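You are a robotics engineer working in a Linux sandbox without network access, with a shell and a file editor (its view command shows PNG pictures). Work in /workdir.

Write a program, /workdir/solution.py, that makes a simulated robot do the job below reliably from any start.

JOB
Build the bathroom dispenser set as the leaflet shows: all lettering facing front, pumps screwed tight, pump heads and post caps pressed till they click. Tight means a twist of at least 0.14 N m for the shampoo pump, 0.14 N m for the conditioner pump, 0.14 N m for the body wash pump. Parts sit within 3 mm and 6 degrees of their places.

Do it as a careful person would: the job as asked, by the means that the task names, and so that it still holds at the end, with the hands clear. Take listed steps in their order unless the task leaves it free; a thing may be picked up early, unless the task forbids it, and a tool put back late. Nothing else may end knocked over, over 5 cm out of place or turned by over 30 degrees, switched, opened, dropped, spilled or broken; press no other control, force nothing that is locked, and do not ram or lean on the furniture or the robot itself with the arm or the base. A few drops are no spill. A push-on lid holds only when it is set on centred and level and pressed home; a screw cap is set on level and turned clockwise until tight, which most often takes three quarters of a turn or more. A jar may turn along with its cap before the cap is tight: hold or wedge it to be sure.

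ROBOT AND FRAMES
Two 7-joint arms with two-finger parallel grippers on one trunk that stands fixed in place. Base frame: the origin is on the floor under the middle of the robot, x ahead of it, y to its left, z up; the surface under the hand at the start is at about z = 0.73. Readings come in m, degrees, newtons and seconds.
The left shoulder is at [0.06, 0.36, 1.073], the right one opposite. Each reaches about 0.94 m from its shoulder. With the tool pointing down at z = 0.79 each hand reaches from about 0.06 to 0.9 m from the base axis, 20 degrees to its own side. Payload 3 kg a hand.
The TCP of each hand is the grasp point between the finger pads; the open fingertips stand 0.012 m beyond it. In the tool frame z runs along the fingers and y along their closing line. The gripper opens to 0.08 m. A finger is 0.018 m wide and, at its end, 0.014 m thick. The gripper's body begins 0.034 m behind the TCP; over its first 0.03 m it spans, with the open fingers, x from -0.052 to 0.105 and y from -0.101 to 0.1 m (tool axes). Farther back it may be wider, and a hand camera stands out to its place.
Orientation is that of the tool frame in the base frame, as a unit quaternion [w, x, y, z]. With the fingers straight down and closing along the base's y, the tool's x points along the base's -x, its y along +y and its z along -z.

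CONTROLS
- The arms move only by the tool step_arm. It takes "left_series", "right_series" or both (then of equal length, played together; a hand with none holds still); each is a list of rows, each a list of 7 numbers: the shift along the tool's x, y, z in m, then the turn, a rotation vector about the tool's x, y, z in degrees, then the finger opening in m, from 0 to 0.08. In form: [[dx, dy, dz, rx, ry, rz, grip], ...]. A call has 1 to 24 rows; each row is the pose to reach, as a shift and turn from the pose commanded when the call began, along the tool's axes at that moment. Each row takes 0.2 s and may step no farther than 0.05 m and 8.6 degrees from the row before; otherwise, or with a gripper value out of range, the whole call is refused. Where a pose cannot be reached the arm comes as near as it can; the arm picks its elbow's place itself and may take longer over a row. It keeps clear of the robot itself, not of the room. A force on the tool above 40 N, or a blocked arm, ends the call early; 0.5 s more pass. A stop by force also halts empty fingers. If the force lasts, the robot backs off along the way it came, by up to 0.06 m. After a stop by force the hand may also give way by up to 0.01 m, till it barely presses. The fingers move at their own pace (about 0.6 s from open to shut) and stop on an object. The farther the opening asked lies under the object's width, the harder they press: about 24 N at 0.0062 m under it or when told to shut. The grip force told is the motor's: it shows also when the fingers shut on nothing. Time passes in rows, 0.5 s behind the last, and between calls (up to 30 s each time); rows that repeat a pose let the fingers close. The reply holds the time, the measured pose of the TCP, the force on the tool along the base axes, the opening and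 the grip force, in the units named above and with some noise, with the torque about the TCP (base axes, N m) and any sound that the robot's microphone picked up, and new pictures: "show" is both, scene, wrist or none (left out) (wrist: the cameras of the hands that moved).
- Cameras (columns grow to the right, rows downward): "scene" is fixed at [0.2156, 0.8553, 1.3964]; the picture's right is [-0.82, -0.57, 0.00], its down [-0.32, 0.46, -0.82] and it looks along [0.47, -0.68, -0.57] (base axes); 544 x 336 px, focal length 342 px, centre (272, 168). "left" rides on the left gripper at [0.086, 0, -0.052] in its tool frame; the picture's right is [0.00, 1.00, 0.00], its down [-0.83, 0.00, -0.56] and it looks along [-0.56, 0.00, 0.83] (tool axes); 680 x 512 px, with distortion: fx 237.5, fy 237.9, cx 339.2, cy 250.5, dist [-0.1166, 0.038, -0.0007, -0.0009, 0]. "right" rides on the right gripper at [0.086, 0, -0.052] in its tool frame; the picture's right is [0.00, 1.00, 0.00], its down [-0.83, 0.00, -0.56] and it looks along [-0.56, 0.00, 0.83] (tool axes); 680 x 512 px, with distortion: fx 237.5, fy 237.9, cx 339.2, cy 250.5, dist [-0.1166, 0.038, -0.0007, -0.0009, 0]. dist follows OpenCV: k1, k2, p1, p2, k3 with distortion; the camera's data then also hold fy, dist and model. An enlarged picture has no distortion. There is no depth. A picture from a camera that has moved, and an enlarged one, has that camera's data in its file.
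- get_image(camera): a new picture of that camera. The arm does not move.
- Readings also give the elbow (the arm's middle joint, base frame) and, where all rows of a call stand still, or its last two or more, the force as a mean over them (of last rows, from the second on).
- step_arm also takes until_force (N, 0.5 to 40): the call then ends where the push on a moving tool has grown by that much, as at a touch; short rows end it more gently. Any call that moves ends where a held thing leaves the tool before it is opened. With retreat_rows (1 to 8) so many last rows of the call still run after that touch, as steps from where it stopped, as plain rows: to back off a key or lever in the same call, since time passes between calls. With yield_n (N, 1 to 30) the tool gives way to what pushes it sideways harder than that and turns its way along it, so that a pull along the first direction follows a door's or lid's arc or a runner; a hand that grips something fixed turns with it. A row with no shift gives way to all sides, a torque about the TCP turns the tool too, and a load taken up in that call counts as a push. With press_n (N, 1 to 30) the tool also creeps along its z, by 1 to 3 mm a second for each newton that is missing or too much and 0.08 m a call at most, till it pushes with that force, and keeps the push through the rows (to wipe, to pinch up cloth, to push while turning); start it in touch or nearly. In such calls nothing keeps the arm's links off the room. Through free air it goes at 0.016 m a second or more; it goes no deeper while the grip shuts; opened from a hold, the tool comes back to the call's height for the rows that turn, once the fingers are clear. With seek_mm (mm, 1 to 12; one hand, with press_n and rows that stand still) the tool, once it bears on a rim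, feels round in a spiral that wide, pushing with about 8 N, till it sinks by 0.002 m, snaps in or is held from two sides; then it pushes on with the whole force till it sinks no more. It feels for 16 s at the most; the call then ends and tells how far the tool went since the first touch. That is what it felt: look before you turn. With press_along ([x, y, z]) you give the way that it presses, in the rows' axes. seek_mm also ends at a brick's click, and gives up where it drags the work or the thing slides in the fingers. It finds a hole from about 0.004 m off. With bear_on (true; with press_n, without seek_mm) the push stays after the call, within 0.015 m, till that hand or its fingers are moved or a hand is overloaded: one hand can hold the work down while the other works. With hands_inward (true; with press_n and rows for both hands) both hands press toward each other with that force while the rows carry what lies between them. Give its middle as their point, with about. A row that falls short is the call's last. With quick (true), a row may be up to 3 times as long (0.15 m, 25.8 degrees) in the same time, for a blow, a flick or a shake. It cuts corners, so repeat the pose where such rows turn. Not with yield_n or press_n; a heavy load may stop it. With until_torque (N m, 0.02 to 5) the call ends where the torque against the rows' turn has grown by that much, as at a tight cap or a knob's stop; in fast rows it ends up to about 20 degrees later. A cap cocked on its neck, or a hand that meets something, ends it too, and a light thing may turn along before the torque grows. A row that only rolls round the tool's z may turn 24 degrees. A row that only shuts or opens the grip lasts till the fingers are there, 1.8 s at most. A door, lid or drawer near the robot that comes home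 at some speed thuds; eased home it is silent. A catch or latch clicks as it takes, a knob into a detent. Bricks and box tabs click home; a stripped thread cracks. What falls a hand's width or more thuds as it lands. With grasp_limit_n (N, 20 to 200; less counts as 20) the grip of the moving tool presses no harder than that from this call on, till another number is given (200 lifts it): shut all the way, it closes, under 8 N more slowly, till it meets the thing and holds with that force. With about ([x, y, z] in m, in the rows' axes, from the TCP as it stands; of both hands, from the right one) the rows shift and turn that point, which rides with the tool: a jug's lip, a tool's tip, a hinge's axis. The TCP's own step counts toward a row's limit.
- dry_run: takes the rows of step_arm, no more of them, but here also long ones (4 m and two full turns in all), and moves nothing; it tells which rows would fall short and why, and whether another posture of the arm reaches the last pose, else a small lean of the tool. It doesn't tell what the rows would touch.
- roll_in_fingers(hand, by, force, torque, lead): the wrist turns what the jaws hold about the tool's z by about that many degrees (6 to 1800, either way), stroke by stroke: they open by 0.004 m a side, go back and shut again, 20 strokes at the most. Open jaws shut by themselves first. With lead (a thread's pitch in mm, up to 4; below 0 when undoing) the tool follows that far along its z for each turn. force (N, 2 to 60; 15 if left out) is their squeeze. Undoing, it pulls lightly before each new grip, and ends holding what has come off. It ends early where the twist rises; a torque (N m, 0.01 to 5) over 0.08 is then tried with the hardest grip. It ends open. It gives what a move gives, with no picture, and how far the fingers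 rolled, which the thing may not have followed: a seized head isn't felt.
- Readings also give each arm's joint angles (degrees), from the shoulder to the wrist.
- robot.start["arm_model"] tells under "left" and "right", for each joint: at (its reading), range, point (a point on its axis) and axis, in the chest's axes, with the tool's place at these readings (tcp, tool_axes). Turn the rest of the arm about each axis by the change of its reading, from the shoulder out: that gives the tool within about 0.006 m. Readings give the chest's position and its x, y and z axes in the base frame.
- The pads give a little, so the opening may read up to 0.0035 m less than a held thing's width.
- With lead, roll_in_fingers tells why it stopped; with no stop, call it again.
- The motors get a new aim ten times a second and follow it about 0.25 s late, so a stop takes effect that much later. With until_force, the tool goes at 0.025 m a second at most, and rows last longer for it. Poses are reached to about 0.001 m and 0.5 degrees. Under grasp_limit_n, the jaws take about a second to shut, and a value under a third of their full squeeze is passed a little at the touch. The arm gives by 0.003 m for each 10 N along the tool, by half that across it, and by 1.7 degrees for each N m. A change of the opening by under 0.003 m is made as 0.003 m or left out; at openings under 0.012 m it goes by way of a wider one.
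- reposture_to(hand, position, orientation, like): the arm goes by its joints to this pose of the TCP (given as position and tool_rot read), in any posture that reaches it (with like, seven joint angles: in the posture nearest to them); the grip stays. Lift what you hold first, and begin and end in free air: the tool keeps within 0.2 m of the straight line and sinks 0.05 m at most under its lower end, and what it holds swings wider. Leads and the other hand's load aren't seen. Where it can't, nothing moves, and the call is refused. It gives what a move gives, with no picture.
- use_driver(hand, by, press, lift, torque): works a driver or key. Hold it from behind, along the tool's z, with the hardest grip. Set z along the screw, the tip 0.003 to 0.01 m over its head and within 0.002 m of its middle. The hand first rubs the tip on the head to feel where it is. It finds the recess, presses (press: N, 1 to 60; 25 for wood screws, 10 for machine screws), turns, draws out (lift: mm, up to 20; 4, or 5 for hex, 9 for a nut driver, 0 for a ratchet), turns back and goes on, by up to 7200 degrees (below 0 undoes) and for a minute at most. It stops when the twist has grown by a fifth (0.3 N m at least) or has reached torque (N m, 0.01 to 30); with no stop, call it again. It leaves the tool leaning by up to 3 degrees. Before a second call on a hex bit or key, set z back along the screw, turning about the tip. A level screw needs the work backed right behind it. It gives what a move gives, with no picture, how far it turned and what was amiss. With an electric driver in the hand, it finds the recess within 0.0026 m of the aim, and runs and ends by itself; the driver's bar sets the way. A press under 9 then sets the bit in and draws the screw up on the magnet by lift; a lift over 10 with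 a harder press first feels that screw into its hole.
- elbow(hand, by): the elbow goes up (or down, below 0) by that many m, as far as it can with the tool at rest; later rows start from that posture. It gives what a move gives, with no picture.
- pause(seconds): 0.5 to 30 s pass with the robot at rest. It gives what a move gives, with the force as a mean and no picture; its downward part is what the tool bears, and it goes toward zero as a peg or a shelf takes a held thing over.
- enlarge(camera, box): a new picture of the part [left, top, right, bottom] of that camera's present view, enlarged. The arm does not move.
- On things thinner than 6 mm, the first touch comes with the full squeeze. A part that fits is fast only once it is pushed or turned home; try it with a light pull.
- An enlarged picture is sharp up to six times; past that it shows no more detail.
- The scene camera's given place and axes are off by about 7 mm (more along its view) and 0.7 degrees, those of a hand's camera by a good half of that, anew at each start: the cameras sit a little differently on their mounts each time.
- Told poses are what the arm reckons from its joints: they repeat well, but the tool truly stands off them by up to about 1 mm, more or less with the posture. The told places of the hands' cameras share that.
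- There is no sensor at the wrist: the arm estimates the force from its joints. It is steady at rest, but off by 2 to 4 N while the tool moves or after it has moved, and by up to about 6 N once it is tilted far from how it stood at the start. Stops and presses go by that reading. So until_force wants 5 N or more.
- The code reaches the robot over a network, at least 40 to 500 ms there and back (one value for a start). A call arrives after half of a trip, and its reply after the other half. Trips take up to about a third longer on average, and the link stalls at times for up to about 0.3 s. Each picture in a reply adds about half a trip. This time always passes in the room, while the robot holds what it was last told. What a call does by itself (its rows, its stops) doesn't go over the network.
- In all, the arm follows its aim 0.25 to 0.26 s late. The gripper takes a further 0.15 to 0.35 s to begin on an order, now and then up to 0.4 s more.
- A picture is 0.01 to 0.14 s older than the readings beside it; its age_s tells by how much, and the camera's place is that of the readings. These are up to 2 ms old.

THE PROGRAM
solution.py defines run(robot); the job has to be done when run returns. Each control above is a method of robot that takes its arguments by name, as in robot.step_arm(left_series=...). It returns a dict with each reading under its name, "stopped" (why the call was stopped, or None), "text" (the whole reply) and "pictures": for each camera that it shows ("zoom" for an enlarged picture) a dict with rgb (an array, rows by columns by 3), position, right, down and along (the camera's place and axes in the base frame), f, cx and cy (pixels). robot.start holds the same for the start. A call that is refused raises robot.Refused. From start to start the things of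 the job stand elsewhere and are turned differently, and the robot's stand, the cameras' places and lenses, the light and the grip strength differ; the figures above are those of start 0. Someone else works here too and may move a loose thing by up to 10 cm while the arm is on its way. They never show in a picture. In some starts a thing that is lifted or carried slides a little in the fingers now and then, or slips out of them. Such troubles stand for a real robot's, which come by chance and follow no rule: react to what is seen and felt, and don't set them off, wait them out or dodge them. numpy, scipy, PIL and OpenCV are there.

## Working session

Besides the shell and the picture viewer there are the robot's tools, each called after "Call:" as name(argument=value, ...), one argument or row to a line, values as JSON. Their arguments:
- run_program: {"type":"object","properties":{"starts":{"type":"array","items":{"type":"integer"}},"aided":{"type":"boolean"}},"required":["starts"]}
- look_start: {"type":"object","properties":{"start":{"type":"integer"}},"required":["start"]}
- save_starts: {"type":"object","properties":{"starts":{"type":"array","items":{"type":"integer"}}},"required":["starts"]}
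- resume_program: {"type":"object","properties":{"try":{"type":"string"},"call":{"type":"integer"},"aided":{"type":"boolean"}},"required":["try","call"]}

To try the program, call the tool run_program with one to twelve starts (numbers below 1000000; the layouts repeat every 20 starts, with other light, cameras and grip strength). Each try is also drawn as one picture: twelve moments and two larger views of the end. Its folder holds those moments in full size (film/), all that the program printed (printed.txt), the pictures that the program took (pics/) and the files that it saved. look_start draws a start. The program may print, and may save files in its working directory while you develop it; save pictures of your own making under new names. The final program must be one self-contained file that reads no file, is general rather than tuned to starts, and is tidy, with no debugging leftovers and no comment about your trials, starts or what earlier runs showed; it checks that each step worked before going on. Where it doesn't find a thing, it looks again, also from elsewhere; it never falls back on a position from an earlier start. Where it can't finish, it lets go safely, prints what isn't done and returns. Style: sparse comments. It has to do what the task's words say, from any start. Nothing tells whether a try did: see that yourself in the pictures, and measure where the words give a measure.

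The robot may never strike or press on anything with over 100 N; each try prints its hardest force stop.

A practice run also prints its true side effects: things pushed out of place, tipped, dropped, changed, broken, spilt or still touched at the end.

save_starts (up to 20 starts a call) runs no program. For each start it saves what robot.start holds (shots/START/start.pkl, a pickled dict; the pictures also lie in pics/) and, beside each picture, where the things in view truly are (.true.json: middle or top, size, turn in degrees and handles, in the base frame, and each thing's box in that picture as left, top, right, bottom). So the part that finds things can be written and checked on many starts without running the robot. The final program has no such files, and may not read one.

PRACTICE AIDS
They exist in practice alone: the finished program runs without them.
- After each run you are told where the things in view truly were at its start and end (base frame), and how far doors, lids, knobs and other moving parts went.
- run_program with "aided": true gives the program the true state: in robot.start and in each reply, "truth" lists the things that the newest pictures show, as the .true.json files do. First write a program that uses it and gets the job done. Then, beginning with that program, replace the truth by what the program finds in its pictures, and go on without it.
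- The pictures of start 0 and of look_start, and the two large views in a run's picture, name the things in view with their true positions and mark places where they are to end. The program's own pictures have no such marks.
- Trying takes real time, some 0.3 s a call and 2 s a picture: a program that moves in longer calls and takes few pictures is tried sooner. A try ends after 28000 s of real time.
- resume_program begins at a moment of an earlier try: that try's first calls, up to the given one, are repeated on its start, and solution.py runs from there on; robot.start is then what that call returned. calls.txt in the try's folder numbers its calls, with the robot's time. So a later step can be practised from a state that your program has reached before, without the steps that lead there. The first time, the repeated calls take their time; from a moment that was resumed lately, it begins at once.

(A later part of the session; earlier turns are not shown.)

```bash
cd /workdir/dev; cat p7_job.py
```

```text
# ---------------------------------------------------------------- the job

def fit_in_hand(part, T, view, others):
    """The pose of a held part that was at T and may have slid, tipped or rolled, and the share of its outline that shows."""
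    def merit(pair):
        D = inv(T) @ pair[0]
        return pair[1] - min(0.19, 0.06 * tilt_of(D)) - min(0.13, 0.05 * abs(yaw_of(D)))

    jaws, turn = mm(*view.tool[:3, 3] / MM, closing_yaw(view.tool)), 0.02 * bool(part.outline)
    angles, guesses = range(-12, 13, 3), [(T, 2e-3)]
    rolls = angles if part.outline and view.opening < 0.03 else [0]
    for pitches, yaws, tip, keep in (([0], rolls, 2e-3, 2), (angles, [0], 0.02, 3)):
        slid = [jaws @ mm(z=z, pitch=pitch) @ inv(jaws) @ T @ mm(yaw=yaw)
                for z in np.arange(-22, 6) for pitch in pitches for yaw in yaws]
        guesses += [(G, tip) for _, G in search(part.shape, slid, [view], 0, 1.5, others, keep)]
    fits = [fit(part.shape, G, [view], (1e-4, 7e-4, 2e-3, tip / 3, tip, turn), CLOSE, others, jaws) for G, tip in guesses]
    note('holdfits', None, None, *[f'{s:.2f}/{tilt_of(inv(T) @ G):.1f}/{yaw_of(inv(T) @ G):.1f}' for G, s in fits])
    return max(fits, key=merit)


class Job(Planner):

    # ---- taking and leaving

    def take(self, part, goal):
        """Looks at the part from close by and grips it in a way that suits goal. Returns the arm."""
        way = self.choose(part, part.pose, goal)
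        if way.arm is None:
            raise Trouble(f'the {part.name} is out of reach')
        arm, grasp, part.pose = way.arm, way.grasp, way.start
        note('pick', part, part.pose, arm.side, way.cost, show(grasp.pose), round(arm.roll(part.pose @ grasp.pose)))
        part.tries[arm, grasp] += 1
        arm.opening, tool = grasp.width + OPEN_TO_TAKE, part.pose @ grasp.pose
        self.travel(arm, arm.hover(tool), then=tool)
        self.locate(arm, part)
        tool = part.pose @ grasp.pose
        if arm.feel(tool @ frame(-0.025 * EZ), tool):
            raise Trouble(f'the fingers met something on the way to the {part.name}')
        arm.grip(0)
        note('gripped', None, None, arm.width * 1000, arm.squeeze)
        if not -0.004 < arm.width - grasp.width < 0.002:
            raise Trouble(f'the {part.name} was not gripped')
        arm.load, arm.held = part, inv(arm.pose) @ part.pose
        arm.source = part.pose, part.rack, part.seated
        return arm

    def pick(self, part, goal):
        arm = self.take(part, goal)
        lift = part.depth + 10 if part.seated or self.fallen(part) else part.draw
        part.rack, part.seated = None, False
        arm.go(raised(arm.aim, lift * MM), step=0.02)
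        return arm

    def let_go(self, arm):
        """Opens the fingers and draws back."""
        part, arm.load = arm.load, None
        part.pose = arm.pose @ arm.held
        arm.grip(arm.width + OPEN_TO_LEAVE + MM)
        arm.go(arm.hover(arm.aim))

    def check_hold(self, arm):
        """Looks how the part lies in the fingers: as it did, or slid and tipped."""
        part, T = arm.load, arm.pose @ arm.held
        view, others = arm.look(apply(T, part.shape.corners(0.012))), self.solids()[1:]
        note('HOLD', part, T, view, others, arm.pose)
        found, share = fit_in_hand(part, T, view, others)
        note('sight', part, found, share, 'hold', show(inv(T) @ found))
        if share < 0.4:
            raise Trouble(f'the {part.name} does not lie in the fingers as it should')
        arm.held = inv(arm.pose) @ found

    def leaving_pose(self, arm, goal):
        """Of the poses that are the same as goal to the held part, the best one to leave it in."""
        part = arm.load
        grasp = Grasp(0, inv(arm.held), arm.width)
        cost, T = self.easiest(arm, part, goal, grasp, part.depth + 12, OPEN_TO_LEAVE, self.solids())
        if not np.isfinite(cost):
            raise Trouble(f'the {part.name} cannot be left there as it is held')
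        return T

    def set_down(self, arm, goal, slot=False):
        """Leaves the held part at goal, on the table or in a slot."""
        part = arm.load
        over = raised(goal, (max(part.draw, part.depth) + 5) * MM)
        self.travel(arm, over @ inv(arm.held), part.low, goal @ inv(arm.held))
        if part is not self.stand:
            with contextlib.suppress(Trouble):
                self.check_hold(arm)
        over, tool = over @ inv(arm.held), goal @ inv(arm.held)
        if arm.feel(raised(over, -0.003), raised(tool, 0.01 if slot else 0.004), force=8 + max(0, -arm.force[2])):
            down = not slot and arm.pose[2, 3] < tool[2, 3] + 0.012
        else:
            down = self.lower(arm, tool, 10, 3) if slot else not arm.play([tool] * 4)
        if not down:
            arm.go(over)
            raise Trouble(f'something is in the way of the {part.name}')
        self.let_go(arm)
        part.pose = goal

    def shift(self, part, goal):
        """Sets the part down elsewhere on the table."""
        arm = self.pick(part, goal)
        self.set_down(arm, self.leaving_pose(arm, goal))
        part.tries.clear()
        self.locate(arm, part)

    def set_up_stand(self):
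        aside, spot = self.bottles_in_the_way()
        for bottle in aside:
            self.find_front(bottle)
            self.shift(bottle, self.stopover(bottle, spot @ bottle.goal, (spot, self.stand.pose)))
        if spot is not self.stand.pose:
            self.shift(self.stand, spot)

    # ---- putting a part in

    def check_stand(self, arm, part):
        """Looks where the stand is, and the part that takes this one."""
        self.move_stand(self.sight(arm, self.stand, (2e-3, 2e-3, 1e-3, 0, 0, 0.01), (0, 16), 0.72, 0.5)[0])
        if part.host:
            part.host.pose = self.sight(arm, part.host, (1e-3, 1e-3, 0, 0, 0, 0), (0, 3), 0.5, 0.4)[0]

    def bears(self, arm, T, poses=()):
        """Goes by the poses to T. Returns whether something keeps the hand from getting down there."""
        if arm.play([*poses, T, T, T]):
            raise Trouble(f'the {arm.side} hand met too much force')
        note('bears', None, None, np.round((arm.pose[:3, 3] - T[:3, 3]) / MM, 1), np.round(arm.force, 1), len(poses))
        return arm.pose[2, 3] - T[2, 3] > 1.4 * MM

    def lower(self, arm, seat, height, snug):
        """Lowers the held part by light steps, and taps round for the way in where it lands on a rim."""
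        for up in np.linspace(height, 0, int(np.ceil(height / 2.6)) + 1)[1:]:
            T = raised(seat, up * MM)
            if self.bears(arm, T):
                if arm.pose[2, 3] - seat[2, 3] < snug * MM:
                    break
                T = raised(T, arm.pose[2, 3] - T[2, 3] - 2.8 * MM)
                for radius in (0.7, 1.3, 1.9, 2.5):
                    angles = np.linspace(0, 2 * np.pi, int(8 * radius) + 2)
                    taps = [mm(radius * np.cos(a), radius * np.sin(a), z) @ T for a in angles for z in (1.5, 0)]
                    if not self.bears(arm, T, taps):
                        break
                else:
                    return False
        return True

    def insert(self, arm, part):
        """Brings the held part over its place, looks and lowers it. Returns whether it went in."""
        goal = self.leaving_pose(arm, self.place_of(part))
        spin, over = inv(self.place_of(part)) @ goal, raised(goal, (part.depth - part.drop + 12) * MM) @ inv(arm.held)
        beside = [arm.within_reach(frame(self.stand.pose[:3, :3] @ (0, way * part.aside * MM, up)) @ over)
                  for up in (0.0, 0.04, 0.09) for way in (-1, 1)]
        free = [T for T in beside if part.aside and self.is_free(arm, T, 0.012)]
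        self.travel(arm, min(free or [over], key=lambda T: 5 * T[2, 3] + apart(T, arm.aim)[0]), part.low)
        self.check_hold(arm)
        self.check_stand(arm, part)
        if tilt_of(arm.pose @ arm.held) > 5:
            self.leaving_pose(arm, self.place_of(part))
        place = self.place_of(part) @ spin @ inv(arm.held)
        over = raised(place, (part.depth - part.drop + 12) * MM)
        height = (part.rim or part.depth) - part.drop + 2.5
        if free:
            self.move(arm, over, low=True)
        if arm.feel(raised(over, -0.006), raised(place, height * MM)):
            return False
        inside = self.lower(arm, raised(place, part.proud * MM), height - part.proud, max(1.8, part.snug - part.drop))
        if inside and part.drop:
            arm.play([arm.pose] * 3)
        return inside

    def withdraw(self, arm):
        """Tries the held part with a light pull and draws it out of its place unless it is fast. Returns whether it came."""
        part, start = arm.load, arm.pose
        arm.play([start] * 3)
        if arm.feel(raised(start, 0.01), step=0.002):
            arm.go(start)
            return False
        over = raised(self.place_of(part), (part.depth - part.drop + 12) * MM) @ inv(arm.held)
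        arm.feel(raised(arm.aim, max(0, over[2, 3] - arm.aim[2, 3])))
        return True

    def press(self, arm):
        """Pushes down till it clicks. Returns whether it did, or at least holds against a pull."""
        for _ in range(9):
            if 'snap' in arm.sounds or arm.force[2] > 30:
                break
            arm.play([raised(arm.aim, -3 * MM)] * 3)
            note('pressed', None, None, f'{arm.pose[2, 3] / MM:.1f}', np.round(arm.force, 1), arm.sounds)
        arm.play([arm.pose] * 4)
        return 'snap' in arm.sounds or not self.withdraw(arm)

    def free_turn(self, arm, T, way):
        """How far the hand can turn from T: clockwise for way 1, back for -1."""
        solids = self.solids(*self.pumps)
        for angle in range(8, 320, 8):
            P = T @ mm(yaw=way * angle)
            if abs(arm.roll(T) - way * angle) > 146 or self.gaps(arm.balls(), P, solids).min() < MM:
                return angle - 8
        return 312

    def regrip(self, arm, T):
        """Lets go of the collar and takes it anew at T, with the hand turned back."""
        arm.grip(arm.width + 7 * MM)
        back = raised(T, 0.016) @ mm(yaw=-self.free_turn(arm, raised(T, 0.016), -1))
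        arm.go(raised(arm.aim, 0.016), back, raised(back, -0.016))
        arm.grip(0)

    def screw(self, arm, part):
        """Turns the pump till the twist stops the hand three times running. Returns whether it did."""
        arm.play([raised(arm.pose, -2.5 * MM)] * 2)
        arm.load, part.pose = None, arm.pose @ arm.held
        home = (self.stand.pose @ part.goal)[2, 3]
        stops, turned = 0, 0.0
        for _ in range(16):
            room = self.free_turn(arm, arm.aim, 1)
            if room < (48 if turned else 16):
                self.regrip(arm, frame(part.pose[:3, 3] + 15 * MM * EZ, arm.aim[:3, :3]))
                room = self.free_turn(arm, arm.aim, 1)
            start = arm.aim
            strokes = [start @ mm(z=a * LEAD / 360, yaw=a) for a in range(8, room + 1, 8)]
            stopped = arm.play(strokes + strokes[-1:], until_torque=0.3)
            angle = arm.roll(start) - arm.roll(arm.pose)
            turned += angle
            part.pose[2, 3] = max(home, part.pose[2, 3] - angle * LEAD / 360 * MM)
            stops = 0 if not stopped else stops + 1 if angle < 45 else 1
            note('turned', None, None, turned, f'{arm.pose[2, 3] / MM:.1f}', np.round(arm.force, 1), stops)
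            if stops == 3 or turned > 1500:
                break
        arm.load, arm.held = part, inv(arm.pose) @ part.pose
        return stops == 3

    def set_upright(self, arm, plate, side, extra):
        """Pushes a plate upright, and extra mm on, with the shut fingertips; side is 1 if it leans to the rear, else -1."""
        contact, height = (mm(9, 0, 5), 28) if side > 0 else (mm(-9, 0, 12), 25)

        def tips(y, z):
            return self.stand.pose @ plate.goal @ mm(0, side * y, height + z, 90, -33) @ DOWN @ inv(contact)

        arm.grip(0)
        self.travel(arm, tips(10, 12), then=tips(10, 0))
        arm.feel(tips(10, 0), tips(2 - extra, 0), step=0.002)
        arm.go(tips(7, 0), tips(7, 12), step=0.005)
        arm.go(arm.hover(arm.aim))
        arm.opening = 0.08

    def inspect_plate(self, arm, plate):
        """How a plate leans in its slot, seen from steeply above; None if it is not there."""
        place = self.stand.pose @ plate.goal
        poses = [T for distance in (0.24, 0.28, 0.32) for T in self.viewpoints(arm, place[:3, 3], distance, 15)
                 if apply(inv(place), arm.eye(T))[1] < -0.01]
        if poses:
            self.travel(arm, min(poses, key=lambda T: T[2, 3] + apart(T, arm.aim)[1] / 3000))
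        self.check_stand(arm, plate)
        place = self.stand.pose @ plate.goal
        top = overhang(arm.look(apply(place, PLATE.corners(0.005))), place)
        note('overhang', plate, None, top, np.round(apply(inv(place), arm.eye(arm.pose)) / MM), true_of(plate, place))
        return None if top is None else frame(0.0036 * EZ, rot(-EX * np.arctan2(top, 24.4))) @ mm(z=-3.6)

    def inspect(self, arm, part):
        """How the part sits against its place, seen from here or else from other sides; None if it is not there."""
        if part in self.plates:
            return self.inspect_plate(arm, part)
        place, been = self.stand.pose @ part.goal, [arm.aim]
        spread = (2e-3, 2e-3, 2e-3, 0, 0, 0.05 * bool(part.outline))
        while True:
            view, others = arm.look(apply(place, part.shape.corners(0.005))), self.solids(part)[1:]
            fits = [fit(part.shape, raised(place, z * MM), [view], spread, CLOSE, others) for z in (0, 4, 8)]
            T, share = max(fits, key=lambda pair: pair[1] - 20 * (pair[0][2, 3] - place[2, 3]))
            note('sight', part, T, share, 'placed', show(inv(place) @ T), *[f'{s:.2f}' for G, s in fits])
            if share > 0.45:
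                return inv(place) @ T
            poses = [P for P in self.viewpoints(arm, apply(place, part.shape.bounds[0]), 0.2, 0)
                     if all(apart(P, B)[1] > 25 for B in been)]
            if len(been) == 3 or not poses:
                return None
            been.append(min(poses, key=lambda P: arm.eye(P) @ place[:3, 1]))
            self.travel(arm, been[-1])

    def confirm(self, arm, part):
        """Looks whether the part sits in its place, and sets a leaning plate upright."""
        D = self.inspect(arm, part)
        for extra in (0.5, 1.5, 0.0, 2.5):
            if part in self.plates and D is not None and tilt_of(D) > 4.5:
                self.set_upright(arm, part, np.sign(D[1, 2]), extra)
                D = self.inspect(arm, part)
        part.seated = D is not None
        part.pose = self.stand.pose @ part.goal @ D if part.seated else None
        part.done = part.seated and np.linalg.norm(D[:3, 3]) < 3 * MM and apart(D, frame())[1] < 6
        if not part.done:
            raise Trouble(f'the {part.name} does not sit in its place')

    def fetch(self, part):
        """Picks the part up to suit its place, by way of the table if one grasp will not do. Returns the arm."""
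        if part.pose is None:
            raise Trouble(f'the {part.name} was not found')
        for other in self.in_the_way(part):
            self.shift(other, self.stopover(other, self.place_of(other), [part.pose]))
        for _ in range(3):
            if self.fallen(part):
                self.shift(part, self.righting(part))
        self.find_front(part)
        goal = self.place_of(part)
        cost = self.choose(part, part.pose, goal).cost
        if part.lies and not part.seated and cost > 2:
            detour, T = self.best_stop(part, self.spots_between(part, goal, 0.06), lambda _: [goal])
            if detour < cost:
                self.shift(part, T)
        return self.pick(part, goal)

    def fasten(self, arm, part):
        return self.screw(arm, part) if isinstance(part, Pump) else not part.proud or self.press(arm)

    def install(self, part):
        arm = self.take(part, part.pose) if part.seated and part.proud else self.fetch(part)
        for _ in range(3):
            arm.sounds = ''
            part.seated = part.seated or self.insert(arm, part) or not self.withdraw(arm)
            if part.seated and self.fasten(arm, part):
                break
            part.seated = part.seated and not self.withdraw(arm)
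        else:
            raise Trouble(f'the {part.name} did not go in')
        self.let_go(arm)
        self.confirm(arm, part)
        if part is self.plates[1]:
            for plate in self.plates[::2]:
                self.confirm(arm, plate)

    # ---- after trouble

    def over(self, arm, T):
        """Whether what the hand holds, or has just held, is right above T."""
        return np.linalg.norm((arm.pose @ arm.held - T)[:2, 3]) < 0.008

    def trace(self, arm):
        """Looks whether a part that slipped out has dropped into its place, or back to where it came from."""
        part, arm.lost, places = arm.lost, None, [arm.source]
        if part is not self.stand:
            places.append((raised(self.place_of(part), (part.proud - part.drop) * MM), None, True))
        places = [place for place in places if self.over(arm, place[0])]
        arm.grip(0.06)
        for part.pose, part.rack, part.seated in places:
            with contextlib.suppress(Trouble):
                return self.locate(arm, part)
        part.pose, part.rack, part.seated = None, None, False

    def get_clear(self, arm):
        """Parks the hand, and by the arm's joints where a straight way fails."""
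        try:
            self.park(arm)
        except Trouble:
            if not arm.feel(self.clearing(arm, arm.aim), step=0.012, force=15):
                arm.reposture(arm.home)

    def put_back(self, arm):
        part, (pose, rack, seated) = arm.load, arm.source
        if rack is self.plate_rack:
            off_slot = apply(inv(rack.pose), pose[:3, 3])[1]
            pose = frame(-off_slot * (abs(off_slot) > 2.5 * MM) * rack.pose[:3, 1]) @ pose
        if not part.low:
            self.get_clear(arm)
        self.set_down(arm, pose, bool(rack or seated))
        part.rack, part.seated = rack, seated

    def back_off(self, arm):
        """Frees the hand and parks it. A part that is in its place stays there; any other goes back."""
        part = arm.load
        if part in self.parts and not part.seated and self.over(arm, self.place_of(part)):
            part.seated = not self.withdraw(arm)
        if part and part.seated:
            self.let_go(arm)
        elif part:
            self.put_back(arm)
        elif not arm.parked():
            if arm.lost:
                self.trace(arm)
            elif arm.squeeze > 4:
                arm.grip(arm.width + OPEN_TO_LEAVE)
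            with contextlib.suppress(Trouble):
                arm.feel(arm.hover(arm.aim), step=0.012, force=15)
        self.get_clear(arm)

    def abandon(self, arm):
        """Lowers what the hand still holds onto the freest part of the table."""
        part = arm.load
        spots = [mm(x, arm.sign * y, self.level / MM) for x in range(440, 701, 40) for y in range(0, 401, 40)]
        spot = spots[self.free_spots(part, spots, 0.03).argmax()]
        self.travel(arm, frame(spot[:3, 3] + 0.15 * EZ, arm.aim[:3, :3]))
        arm.feel(raised(arm.aim, -0.14), force=8 + max(0, -arm.force[2]))
        self.let_go(arm)

    # ---- the whole

    def persist(self, step, *args):
        """Takes the step; after any trouble backs off, looks round and tries anew."""
        for left in range(5, -1, -1):
            try:
                if self.stale:
                    for arm in sorted(self.arms, key=Arm.parked) if self.surveys else ():
                        self.back_off(arm)
                    self.look_round()
                return step(*args)
            except (Trouble, self.robot.Refused) as trouble:
                print(f'Trouble: {trouble}.')
                self.stale = True
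                if not left:
                    raise

    def build(self):
        self.persist(self.set_up_stand)
        self.assemble()

    def assemble(self):
        for _ in range(2):
            for part in self.parts:
                if not part.done:
                    self.persist(self.install, part)

    def finish(self):
        """Leaves the hands empty and clear."""
        for arm in sorted(self.arms, key=Arm.parked) * 2:
            with contextlib.suppress(Trouble, self.robot.Refused):
                self.back_off(arm)
            with contextlib.suppress(Trouble, self.robot.Refused):
                if arm.load:
                    self.abandon(arm)
```

```bash
cd /workdir/dev; cat hook.py; cat ik.py; cat x19.py; cat dv.py; cat ed.py sh.py
```

```text
# ---- dev hooks
import pickle, time, os
_n=[0]; _calls=[0]; TAG=['']; TRUTH={}; ROBOT=[None]; T0=time.process_time()
_look=Arm.look
def _look2(self,*a,**k):
    v=_look(self,*a,**k); _n[0]+=1
    v.name=f'v{_n[0]:03d}'
    pickle.dump(dict(pic=dict(v.pic_raw,rgb=None),tcp=v.tool[:3,3],opening=v.opening,mount=self.lens.mount,error=self.lens.error.copy(),table=self.lens.table,side=self.side,tag=TAG[0],call=_calls[0],joints=self.joints),open(v.name+'.pkl','wb'))
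    return v
Arm.look=_look2
_vi=View.__init__
def _vi2(self,pic,*a,**k):
    _vi(self,pic,*a,**k); self.pic_raw={k:v for k,v in pic.items() if k!='rgb'}
View.__init__=_vi2
class Spy:
    def __init__(s,r): s.r=r; s.start=r.start; s.Refused=r.Refused; s.t=0; s.took(r.start); ROBOT[0]=s
    def took(s,r):
        s.t=r.get('time_s',s.t)
        if r.get('truth'):
            new=r['truth']; s.seen=new
            tcps=[np.array(r[k+'_position']) for k in('left','right') if k+'_position' in r]
            s.tcps=tcps or s.__dict__.get('tcps',[])
            for k,t in enumerate(new):
                key=t['name']+str(sum(q['name']==t['name'] for q in new[:k])) if t['name']!='post cap' or sum(q['name']=='post cap' for q in new)==2 else None
                old=TRUTH.get(key); TRUTH[key]=t; t['far']=min([np.linalg.norm(p-t['centre']) for p in s.tcps]+[1])>.075
                if key and old and t['far'] and old['far']:
                    d=np.linalg.norm(np.array(t['centre'])-old['centre'])
                    if d>0.004 or abs(wrap(t['yaw']-old['yaw']))>6 or abs(t['tilt']-old['tilt'])>6: print(f"MOVED t{s.t:.0f} {t['name']} by {d*1000:.0f} {old['centre']} y{old['yaw']} -> {t['centre']} y{t['yaw']} tilt {t['tilt']}")
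    def __getattr__(s,n):
        f=getattr(s.r,n)
        def g(**k):
            r=f(**k); _calls[0]+=1; s.took(r)
            extra={a:b for a,b in r.items() if a not in('text','pictures','truth','time_s','stopped') and not a.startswith(('left_','right_','chest')) and 'joints allow' not in a}
            extra={a:b for a,b in extra.items() if not a.startswith('stopped')}
            if n!='enlarge' and (r.get('stopped') or extra or n not in('step_arm','pause')): print(f'      #{_calls[0]} {n}',{a:b for a,b in k.items() if 'series' not in a and n!='reposture_to'},'stopped:',str(r.get('stopped')).split('; the commanded')[0].replace('the force on the tool changed by as much as was asked','touch'),extra)
            return r
        return g
def show(T): return f"({T[0,3]*1000:.1f} {T[1,3]*1000:.1f} {T[2,3]*1000:.1f} y{yaw_of(T):.1f} t{tilt_of(T):.1f})"
def true_of(thing,T):
    name={'stand':'dispenser stand'}.get(thing.name,'post cap' if 'cap' in thing.name else thing.name)
    c=[t for t in ROBOT[0].__dict__.get('seen',[]) if t['name']==name]
    if not c: return ''
    m=apply(T,thing.shape.bounds[0]*(1,1,1)); t=min(c,key=lambda t:np.linalg.norm(np.array(t['centre'])-m))
    if name.endswith('head'): m=apply(T,np.array([0,-.0119,.0102]))
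    d=(m-t['centre'])*1000
    return f" | err {d[0]:.1f} {d[1]:.1f} {d[2]:.1f} y{wrap(yaw_of(T)-t['yaw'],thing.outline or 1e-6):.1f} truetilt {t['tilt']}"
def note(what,thing=None,T=None,*more):
    if what=='HOLD':
        names={id(v):k for k,v in globals().items() if isinstance(v,Shape)}
        return pickle.dump(dict(name=thing.name,T=T,others=[(names[id(s)],O) for s,O in more[1] if id(s) in names],truth=ROBOT[0].__dict__.get('seen')),open(f'hold_{_n[0]}.pkl','wb'))
    print(f'  #{_calls[0]} v{_n[0]} t{ROBOT[0].t:.0f} c{time.process_time()-T0:.0f}',what,thing.name if thing else '',show(T) if T is not None else '',*[f'{m:.3f}' if isinstance(m,(float,np.floating)) else m for m in more],true_of(thing,T) if T is not None and what in('sight','found') or what.startswith('cal') else '',flush=True)
def save_state(J,tag):
    S=dict(things={t.name:(t.pose,t.done,t.fronts,t.rack and t.rack.name,t.seated) for t in J.things},top={k:getattr(J,k) for k in('table','table_size','leaflet','level')},
      arms=[({k:v for k,v in a.__dict__.items() if k not in('robot','reply','lens','fingers','load','source','lost')},a.lens.__dict__,a.load and a.load.name) for a in J.arms],call=_calls[0])
    pickle.dump(S,open(f'state_{_calls[0]}.pkl','wb')); print(f'== state {_calls[0]} {tag}')
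def load_state(robot,path):
    S=pickle.load(open(path,'rb')); arms=[]
    for d,l,load in S['arms']:
        a=Arm.__new__(Arm); a.__dict__.update(d); a.robot=robot; a.lens=Lens(l['mount']); a.lens.__dict__.update(l); a.fingers=True; a.calibrated=True; a.source=a.lost=None; a.elbow_out=d.get('elbow_out',False); a.home=mm(430,a.sign*540,1090)@DOWN; a.sounds=''; a.load=load; arms.append(a)
    it=iter(arms); init=Arm.__init__; new=Arm.__new__
    G=globals(); real=G['Arm']; G['Arm']=lambda r,s:next(it)
    J=Job(robot); G['Arm']=real
    for t in J.things:
        t.pose,t.done,t.fronts,*r=S['things'][t.name]; t.seated=r[1] if len(r)>1 else t.done; t.rack=next((q for q in J.things if r and q.name==r[0]),None)
    for a in arms: a.load=next((t for t in J.things if t.name==a.load),None)
    J.__dict__.update(S['top']); J.furnish(); J.stale=False; J.surveys=1; _calls[0]=S['call']
    return J
_install=Job.install
def _install2(self,part):
    save_state(self,'before '+part.name); return _install(self,part)
Job.install=_install2
import builtins
_log=open('log.txt','w')
def print(*a,**k):
    builtins.print(*a,file=_log,flush=True)
    if str(a[0]).startswith(('Trouble','GAVE','NOT','MOVED','Not','Done')): builtins.print(f'#{_calls[0]}',*[str(x)[:150] for x in a])
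from dv import *
from scipy.optimize import least_squares
class Fake:
    def __init__(s,st): s.start=pickle.load(open(f'/workdir/shots/{st}/start.pkl','rb'))
R0=Fake(2)
def fk(side,q):
    m=R0.start['arm_model'][side]; T=np.eye(4)
    for a,p,ax,qi in zip(m['at'],m['point'],m['axis'],q):
        R=rot(unit(np.array(ax))*np.radians(qi-a)); p=np.array(p); T=T@frame(p-R@p,R)
    return frame(R0.start['chest position'])@T@frame(m['tcp'],camera_axes(dict(zip(('right','down','along'),m['tool_axes']))))
def ik(arm,T,j3=0):
    def f(x):
        D=inv(T)@fk(arm.side,np.insert(x,2,j3)); return np.r_[D[:3,3]*5,rotvec(D[:3,:3])]
    x0=[-arm.sign*arm.bearing(T),20,110,0,55,arm.sign*arm.roll(T)-45]
    r=least_squares(f,x0,x_scale=30); return np.insert(r.x,2,j3),np.abs(r.fun).max()
if __name__=='__main__':
    arm=Arm(R0,'left')
    for xy in((450,250),(560,100),(680,0),(720,250)):
        print(xy)
        for d in range(0,360,45):
            T=mm(*xy,780,d)@mm(pitch=45)@DOWN
            out=[]
            for T in (T,T@mm(yaw=180)):
                q,e=ik(arm,T); out.append(f'{np.round(q).astype(int)} e{e:.2f} j7 model {arm.roll(T)-45:.0f} slack {arm.slack(T):.1f}')
            print(f'  tool z {np.round(T[:3,2],1)}',out[0],'C' if arm.cramped(T) else '',f'{arm.stretch(T):.2f}')
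def drop(J,part,rng):
    goal=J.place_of(part)
    J.find_front(part)
    arm=J.pick(part,J.place_of(part))
    J.come_out(arm)
    over=raised(J.leaving_pose(arm,J.place_of(part)),(part.depth-part.drop+12)*MM)@inv(arm.held)
    floor,step=(0.0,0.025) if part.low else (J.ceiling(),0.045)
    vias=next(filter(None,(J.route(arm,arm.aim,over,arm.balls(),J.solids(),floor,c) for c in (.7,.35,.1))))
    poses=arm.path(vias,step); k=int(rng.uniform(.1,.9)*(len(poses)-3))
    first=max(0,k-12)
    if first: arm.play(poses[:first])
    chunk=poses[first:k+6]; rows=arm.rows(chunk)
    for r in rows[k-first:]: r[6]=min(.08,arm.opening+arm.width+.008)
    print('DROP',part.name,k,len(poses),show(poses[min(k+2,len(poses)-1)]@arm.held))
    arm.note(J.robot.step_arm(**{arm.side+'_series':rows})); arm.opening=rows[-1][6]; arm.resync(); arm.load=None; part.pose=None
    arm.go(arm.hover(arm.aim))
def run(robot):
    robot=Spy(robot)
    J=robot.job=Job(robot)
    rng=np.random.default_rng(int(robot.start['left_position'][0]*1e4))
    J.persist(J.set_up_stand)
    for p in J.parts[:4]: J.persist(J.install,p)
    save_state(J,'bar on')
    for p in J.parts[-3:]+J.heads+J.caps+J.pumps:
        try: drop(J,p,rng)
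        except (Trouble,robot.Refused,StopIteration) as t:
            print('Trouble',t)
            for a in J.arms:
                if a.load: a.load.pose=None; a.load=None; a.grip(.07)
                J.get_clear(a)
    for a in J.arms: J.park(a)
    save_state(J,'dropped')
    TAG[0]='after'; J.survey(); J.find_stand()
    pickle.dump(TRUTH,open('truth.pkl','wb'))
    save_state(J,'surveyed')
    print(robot.seen[0])
    for t in TRUTH.values(): print(t['name'],t['centre'],t['yaw'],t['tilt'])
import pickle,glob,os,sys,json,time
for f in sorted(glob.glob('/workdir/dev/p[0-9]*_*.py')): exec(compile(open(f).read(),f,'exec'))
from PIL import Image
def rundir(n): return n if isinstance(n,str) else glob.glob(f'/workdir/runs/{n:03d}_*')[0]
def views(run,tag=None,shared=True,nums=None):
    run=rundir(run); out=[]; lenses={}
    pngs=sorted(glob.glob(run+'/pics/*_zoom.png'),key=lambda f:int(os.path.basename(f).split('_')[0]))
    fs=sorted(glob.glob(run+'/v[0-9]*.pkl'),key=lambda f:int(os.path.basename(f)[1:-4]))
    pngs=pngs[len(pngs)-len(fs):]
    for k,(f,png) in enumerate(zip(fs,pngs)):
        if nums and k+1 not in nums: continue
        d=pickle.load(open(f,'rb'))
        if tag and not any(d['tag'].startswith(t) for t in ([tag] if isinstance(tag,str) else tag)): continue
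        L=lenses.setdefault(d['side'],Lens(d['mount'])) if shared else Lens(d['mount'])
        L.error=d['error']
        v=View(dict(d['pic'],rgb=np.array(Image.open(png).convert('RGB'))),L,d['tcp'],d['opening']); v.d=d; v.tag=d['tag']; v.side=d['side']; v.num=k+1
        out.append(v)
    return out
def truth(start):
    T={}
    for c in ['scene','left','right']:
        for t in json.load(open(f'/workdir/shots/{start%20}/pics/000_{c}.true.json'))['things']:
            T[(t['name'],tuple(t['centre']))]=t
    return list(T.values())
def draw(view,items=(),scale=1,others=()):
    im=cv2.resize(view.rgb,None,fx=scale,fy=scale,interpolation=cv2.INTER_CUBIC if scale>1 else cv2.INTER_AREA)
    im=(255*(im/255.)**0.8).astype(np.uint8)
    for shape,T in items:
        Q,uv,n,w=view.edges(shape,T,others)
        for p in uv: cv2.circle(im,tuple(np.round(((p+.5)*scale-.5)*16).astype(int)),11,(255,0,0),-1,cv2.LINE_AA,4)
    return im
def sheet(name,ims,cols=2,rot=True,labels=None):
    h=max(i.shape[0] for i in ims);w=max(i.shape[1] for i in ims)
    M=np.zeros((-(-len(ims)//cols)*h,cols*w,3),np.uint8)
    for k,i in enumerate(ims):
        M[k//cols*h:k//cols*h+i.shape[0],k%cols*w:k%cols*w+i.shape[1]]=i[::-1,::-1] if rot else i
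        if labels: cv2.putText(M,str(labels[k]),(k%cols*w+3,k//cols*h+14),0,.45,(255,255,0),1,cv2.LINE_AA)
    Image.fromarray(M).save(f'/workdir/pics/{name}.png')
def show(T): return f"({T[0,3]*1000:.2f} {T[1,3]*1000:.2f} {T[2,3]*1000:.2f} yaw {yaw_of(T):.2f} tilt {tilt_of(T):.2f})"
def dims(make,par,sets,names=None,iters=6,reach=0.8,verbose=True,free=(1,1,0,0,0,1)):
    from scipy.spatial import cKDTree
    par=dict(par); names=names or list(par)
    for it in range(iters):
        sh=make(**par); rows=[];Js=[];Ws=[]
        shs={k:make(**{**par,k:par[k]+1e-3}) for k in names}
        for S in sets:
            S[0],q=fit(sh,S[0],S[1],free,(reach,reach)); T=S[0]
            for v in S[1]:
                Q,uv,n,w=v.edges(sh,T)
                if not len(Q): continue
                px=max(1.5,reach*MM*v.scale(T[:3,3])); off,tr=find_edges(v,uv,n,px); J=[]
                for k in names:
                    Q2,uv2,_,_=v.edges(shs[k],T)
                    d,i=cKDTree(Q2).query(Q); uv2=np.where(d[:,None]<1e-5,uv2[i],uv)
                    J.append(((uv2-uv)*n).sum(1)/1e-3)
                Js.append(np.array(J).T);rows.append(off);Ws.append(np.c_[w*tr,np.full(len(w),px*.4)])
        J=np.vstack(Js);e=np.concatenate(rows);W0=np.vstack(Ws);d=np.zeros(len(names))
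        for _ in range(8):
            W=W0[:,0]/(1+((e-J@d)/W0[:,1])**2)**2
            d=np.linalg.solve(J.T@(J*W[:,None])+0.3*np.eye(len(d)),J.T@(W*e))
        for k,x in zip(names,d): par[k]+=x
    if verbose: print({k:round(float(v),2) for k,v in par.items()},'rms',np.sqrt((W*(e-J@d)**2).sum()/W.sum()).round(3))
    return par
def tpose(start,name,k=0):
    t=[t for t in truth(start) if t['name']==name][k]; c=np.array(t['centre'])*1000; z=t['foot_top_z'][0]*1000
    T=mm(c[0],c[1],z,t['yaw'])
    if name.endswith('head'): T=T@mm(0,12,0)
    if name.endswith('pump'): T=T@mm(0,0,84)
    return T
def calib(V,side,T0,use=('stand','survey','far'),fingers=True,verbose=True):
    vs=[v for v in V if v.side==side]; lens=vs[0].lens; lens.error=np.zeros(6)
    S=[]
    fv=[v for v in vs if v.tag=='fingers'][0]
    if fingers:
        if fv.opening is not None: fv.gap=fv.opening; fv.opening=None
        S.append(Sight(finger_edges(fv.gap),fv.tool,[fv],np.zeros(6)))
    st=Sight(STAND,T0,[v for v in vs if v.tag in use],(1,1,.003,0,0,1))
    refine(S+[st],(7,6,5,4,3,2.5,2,1.5,1.2,.8,.6,.6),lens)
    if verbose: print(side,np.round(lens.error*1000,2),show(st.pose),[round(s.share,2) for s in S+[st]])
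    return st.pose
def defaults(f):
    import inspect
    return {k:v.default for k,v in inspect.signature(f).parameters.items()}
NAMES=('shampoo','conditioner','body wash')
def tworld(s):
    W={'stand':(STAND,tpose(s,'dispenser stand')),'bar':(BAR,tpose(s,'lock bar'))}
    for i,n in enumerate(NAMES):
        W[f'bottle{i}']=(BOTTLE,tpose(s,n+' bottle')); W[f'pump{i}']=(PUMP,tpose(s,n+' pump')); W[f'head{i}']=(HEAD,tpose(s,n+' pump head')); W[f'plate{i}']=(PLATE,tpose(s,n+' name plate'))
    for k in (0,1): W[f'cap{k}']=(CAP,tpose(s,'post cap',k))
    W['prack']=(PUMP_RACK,W['pump1'][1]@mm(z=-100)); W['nrack']=(PLATE_RACK,W['plate0'][1]@mm(z=-4))
    return W
def survey_runs():
    CAL=pickle.load(open('/workdir/dev/CAL.pkl','rb'))
    for run in sorted(glob.glob('/workdir/runs/01[01]_*')):
        s=int(run.split('start')[1]); V=views(run)
        for v in V: v.lens.error=CAL[s,v.side]['error']
        yield s,V
_calls=[0]
def note(*a): pass
_src=open('/workdir/dev/hook.py').read(); exec(_src[_src.index('def load_state'):_src.index('_install=Job')])
class _R: Refused=Exception
def state(run,call): return load_state(_R(),glob.glob(f'/workdir/runs/{run}*/state_{call}.pkl')[0])
def surveys():
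    """(label, start, views) for every survey on record; only those before anything was moved."""
    for s,V in survey_runs():
        vs=[v for v in V if v.tag in('survey','far')]
        for side in('left','right'):
            q=[v for v in vs if v.side==side]; q[0].lens.table=table_tint(q,.73)
        yield f'old{s}',s,vs
    for run in sorted(glob.glob('/workdir/runs/*')):
        n=int(os.path.basename(run)[:3]); s=int(run.split('start')[1])
        if n<24 or not os.path.exists(run+'/v016.pkl') or pickle.load(open(run+'/v001.pkl','rb'))['call']>10: continue
        every=run.endswith('024_start2')
        V=views(run,nums=None if every else range(1,18))
        for v in V: v.lens.table=v.d['table'] if v.num>9 else v.lens.table
        if not every: 
            d={side:[v for v in V if v.side==side][-1].d for side in('left','right')}
        yield f'{n}_{s}',s,V[:4]+V[5:9]
        if every:
            for k in range(16,56,8): yield f'{n}_{s}_{k}',s,V[k:k+8]
def sub(f,a,b,n=1):
    s=open(f).read(); assert s.count(a)>=1,(f,a); open(f,'w').write(s.replace(a,b,n))
def between(f,a,b,new):
    s=open(f).read(); i=s.index(a); j=s.index(b,i) if b else len(s); open(f,'w').write(s[:i]+new+s[j:])
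from dv import *
run=sys.argv[1]; run=glob.glob(f'/workdir/runs/{run}*')[0]; nums=[int(a) for a in sys.argv[2:]]
V=views(run,nums=nums,shared=False); k=1 if len(V)<=4 else .7 if len(V)<=9 else .55
sheet('a',[draw(v,scale=k) for v in V],2 if len(V)<=4 else 3 if len(V)<=9 else 4,labels=[v.num for v in V])
```

```bash
cd /workdir; ls runs | tail -30; free -m; df -h . | tail -1
```

```text
032_start17
032_start2
032_start3
032_start5
032_start6
032_start9
033_start2
034_start10
035_start17
036_start16
037_start16
038_start16
039_start16
040_start16
041_start16
042_start20
042_start24
042_start25
042_start27
042_start28
042_start29
042_start31
042_start35
043_start24
044_start22
044_start25
044_start28
044_start33
044_start38
044_start39
               total        used        free      shared  buff/cache   available
Mem:            3984         370        3501          13         347        3614
Swap:              0           0           0
/dev/vda        252G  4.4G   77G   6% /
```

```bash
cd /workdir/runs; ls -d 0[23]*_* 04*_* | tr '\n' ' '; echo; grep -H "slipped out" */log.txt */printed.txt 2>/dev/null | sed 's/Trouble: //' | sort -u | cut -c1-150 | head -50
```

```text
020_start19 021_start19 022_start19 023_start19 024_start0 024_start1 024_start2 024_start3 025_start0 025_start1 025_start2 025_start3 026_start0 027_start1 027_start10 027_start11 027_start12 027_start13 027_start16 027_start4 027_start5 027_start6 027_start7 027_start8 027_start9 028_start9 029_start9 030_start0 031_start0 032_start1 032_start10 032_start12 032_start13 032_start14 032_start16 032_start17 032_start2 032_start3 032_start5 032_start6 032_start9 033_start2 034_start10 035_start17 036_start16 037_start16 038_start16 039_start16 040_start16 041_start16 042_start20 042_start24 042_start25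 042_start27 042_start28 042_start29 042_start31 042_start35 043_start24 044_start22 044_start25 044_start28 044_start33 044_start38 044_start39 
027_start10/log.txt:the conditioner bottle slipped out of the fingers.
027_start10/printed.txt:#106 the conditioner bottle slipped out of the fingers.
027_start12/log.txt:the conditioner bottle slipped out of the fingers.
027_start12/log.txt:the shampoo pump slipped out of the fingers.
027_start12/printed.txt:#380 the shampoo pump slipped out of the fingers.
027_start12/printed.txt:#76 the conditioner bottle slipped out of the fingers.
027_start6/log.txt:the stand slipped out of the fingers.
027_start6/printed.txt:#87 the stand slipped out of the fingers.
032_start10/log.txt:the body wash bottle slipped out of the fingers.
032_start10/log.txt:the conditioner bottle slipped out of the fingers.
032_start10/printed.txt:#156 the body wash bottle slipped out of the fingers.
032_start10/printed.txt:#95 the conditioner bottle slipped out of the fingers.
032_start16/log.txt:the body wash bottle slipped out of the fingers.
032_start16/printed.txt:#169 the body wash bottle slipped out of the fingers.
032_start17/log.txt:the shampoo bottle slipped out of the fingers.
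032_start17/printed.txt:#71 the shampoo bottle slipped out of the fingers.
034_start10/log.txt:the body wash bottle slipped out of the fingers.
034_start10/printed.txt:#219 the body wash bottle slipped out of the fingers.
042_start24/log.txt:the body wash name plate slipped out of the fingers.
042_start24/printed.txt:#529 the body wash name plate slipped out of the fingers.
042_start35/log.txt:the shampoo name plate slipped out of the fingers.
042_start35/printed.txt:#522 the shampoo name plate slipped out of the fingers.
043_start24/log.txt:GAVE UP the body wash name plate slipped out of the fingers
043_start24/printed.txt:#527 GAVE UP the body wash name plate slipped out of the fingers
044_start22/log.txt:the body wash bottle slipped out of the fingers.
044_start22/printed.txt:#122 the body wash bottle slipped out of the fingers.
```

```bash
cd /workdir/runs; for r in 044_start25 044_start33 044_start38; do echo == $r; grep -E "DROP|Trouble" $r/log.txt | cut -c1-120; tail -19 $r/log.txt | cut -c1-120; done
```

```text
== 044_start25
DROP shampoo name plate 16 24 (504.8 129.8 776.6 y-81.2 t0.0)
DROP body wash name plate 29 37 (523.8 7.2 776.6 y-81.2 t0.0)
DROP conditioner name plate 8 15 (511.8 71.7 762.6 y-81.6 t0.0)
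DROP shampoo pump head 14 20 (561.2 138.5 901.3 y-81.2 t0.0)
DROP conditioner pump head 8 17 (535.0 12.3 901.3 y-90.6 t0.0)
Trouble the body wash pump head is not where it was
DROP left post cap 7 29 (493.6 -231.1 951.1 y1.9 t0.2)
DROP right post cap 7 13 (586.9 -27.5 871.1 y-1.2 t0.0)
DROP shampoo pump 7 17 (580.3 86.5 965.3 y16.3 t0.0)
DROP conditioner pump 10 21 (578.4 48.0 1041.3 y17.4 t0.0)
DROP body wash pump 1 16 (613.5 -226.5 965.3 y6.7 t0.1)
  #302 v63 t759 c76 found stand (554.9 75.2 731.3 y-81.1 t0.0) 0.845  | err -0.1 0.2 0.8 y-0.1 truetilt 0
== state 302 surveyed
{'name': 'dispenser stand', 'centre': [0.555, 0.075, 0.794], 'size': [0.24, 0.1, 0.128], 'yaw': -81.0, 'tilt': 0, 'foot_
dispenser stand [0.555, 0.075, 0.794] -81.0 0
shampoo bottle [0.561, 0.139, 0.803] -81.0 0
shampoo name plate [0.504, 0.135, 0.76] -80.0 11
conditioner bottle [0.572, 0.078, 0.803] -81.0 0
conditioner name plate [0.484, 0.094, 0.732] -80.0 90
body wash bottle [0.581, 0.016, 0.803] -81.0 0
body wash name plate [0.524, 0.008, 0.756] -80.0 0
lock bar [0.571, 0.078, 0.843] -81.0 0
shampoo pump [0.702, 0.089, 0.746] 21.0 90
shampoo pump head [0.391, 0.067, 0.739] 146.0 90
conditioner pump [0.73, -0.061, 0.742] 142.0 81
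conditioner pump head [0.502, -0.049, 0.74] -110.0 180
body wash pump [0.617, -0.257, 0.806] -107.0 0
body wash pump head [0.38, -0.145, 0.74] -84.0 0
post cap [0.636, -0.058, 0.739] -97.0 88
post cap [0.494, -0.248, 0.739] -71.0 0
== 044_start33
DROP shampoo name plate 26 34 (469.1 -19.2 775.6 y-49.7 t0.0)
DROP body wash name plate 17 45 (544.4 13.2 952.1 y-60.3 t0.0)
DROP conditioner name plate 15 43 (402.8 58.9 833.3 y-84.4 t0.1)
DROP shampoo pump head 9 21 (503.4 -159.9 900.2 y-42.4 t0.1)
Trouble the conditioner pump head is not where it was
DROP body wash pump head 1 20 (499.9 -267.3 858.7 y-104.3 t0.2)
DROP left post cap 3 33 (591.3 -231.3 882.1 y-10.4 t0.1)
DROP right post cap 3 36 (591.2 -186.1 882.1 y-54.3 t0.1)
DROP shampoo pump 4 16 (603.0 -100.4 964.9 y45.3 t0.1)
DROP conditioner pump 4 16 (618.7 -152.5 964.9 y35.2 t0.1)
DROP body wash pump 2 15 (654.0 -266.0 964.9 y37.6 t0.1)
  #324 v68 t791 c102 found stand (539.8 -40.0 730.2 y-50.2 t0.0) 0.709  | err -1.2 1.0 -0.3 y-0.2 truetilt 0
== state 324 surveyed
{'name': 'dispenser stand', 'centre': [0.541, -0.041, 0.794], 'size': [0.24, 0.1, 0.128], 'yaw': -50.0, 'tilt': 0, 'foot
dispenser stand [0.541, -0.041, 0.794] -50.0 0
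shampoo bottle [0.513, 0.017, 0.803] -50.0 0
shampoo name plate [0.471, -0.02, 0.76] -48.0 10
conditioner bottle [0.552, -0.03, 0.803] -50.0 0
conditioner name plate [0.403, 0.056, 0.744] -91.0 0
body wash bottle [0.593, -0.078, 0.803] -50.0 0
body wash name plate [0.542, 0.053, 0.744] -66.0 0
lock bar [0.552, -0.03, 0.843] 130.0 0
shampoo pump [0.66, -0.143, 0.742] 130.0 81
shampoo pump head [0.449, -0.175, 0.739] -13.0 90
conditioner pump [0.628, -0.222, 0.746] 81.0 90
conditioner pump head [0.434, -0.16, 0.739] -115.0 90
body wash pump [0.591, -0.337, 0.746] 10.0 90
body wash pump head [0.488, -0.265, 0.74] -105.0 0
post cap [0.516, -0.166, 0.739] -42.0 88
post cap [0.599, -0.243, 0.739] -72.0 0
== 044_start38
DROP shampoo name plate 27 36 (480.6 4.8 791.6 y-70.2 t0.0)
DROP body wash name plate 28 49 (522.8 -99.8 952.4 y-70.6 t0.0)
DROP conditioner name plate 18 34 (471.8 -13.5 836.9 y-72.6 t0.0)
DROP shampoo pump head 14 26 (543.3 -92.0 900.5 y-95.4 t0.0)
DROP conditioner pump head 3 15 (497.9 -183.1 900.5 y-94.2 t0.2)
DROP body wash pump head 6 15 (540.1 -166.2 900.5 y-81.9 t0.1)
DROP left post cap 1 17 (443.0 -151.0 867.6 y16.0 t0.1)
DROP right post cap 6 12 (591.1 -134.0 870.3 y29.8 t0.0)
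DROP shampoo pump 9 15 (534.8 24.4 960.5 y29.8 t0.0)
DROP conditioner pump 7 14 (554.7 -34.6 965.2 y29.8 t0.0)
DROP body wash pump 6 14 (581.2 -101.3 965.2 y10.3 t0.0)
  #329 v67 t786 c92 found stand (540.7 -39.5 730.5 y-70.0 t0.0) 0.736  | err 0.7 0.5 -0.0 y-0.0 truetilt 0
== state 329 surveyed
{'name': 'dispenser stand', 'centre': [0.54, -0.04, 0.794], 'size': [0.24, 0.1, 0.128], 'yaw': -70.0, 'tilt': 0, 'foot_t
dispenser stand [0.54, -0.04, 0.794] -70.0 0
shampoo bottle [0.535, 0.025, 0.803] -70.0 0
shampoo name plate [0.494, 0.009, 0.749] -70.0 112
conditioner bottle [0.555, -0.035, 0.803] -70.0 0
conditioner name plate [0.45, -0.002, 0.732] -92.0 90
body wash bottle [0.577, -0.093, 0.803] -70.0 0
body wash name plate [0.704, -0.068, 0.002] 113.0 90
lock bar [0.555, -0.035, 0.843] 110.0 0
shampoo pump [0.535, 0.025, 0.84] -99.0 6
shampoo pump head [0.536, -0.144, 0.752] -106.0 0
conditioner pump [0.47, 0.045, 0.016] -57.0 90
conditioner pump head [0.463, -0.156, 0.739] 169.0 90
body wash pump [0.624, -0.171, 0.746] -158.0 90
body wash pump head [0.489, -0.206, 0.74] -108.0 0
post cap [0.582, -0.165, 0.739] 29.0 90
post cap [0.628, -0.029, 0.01] 77.0 135
```

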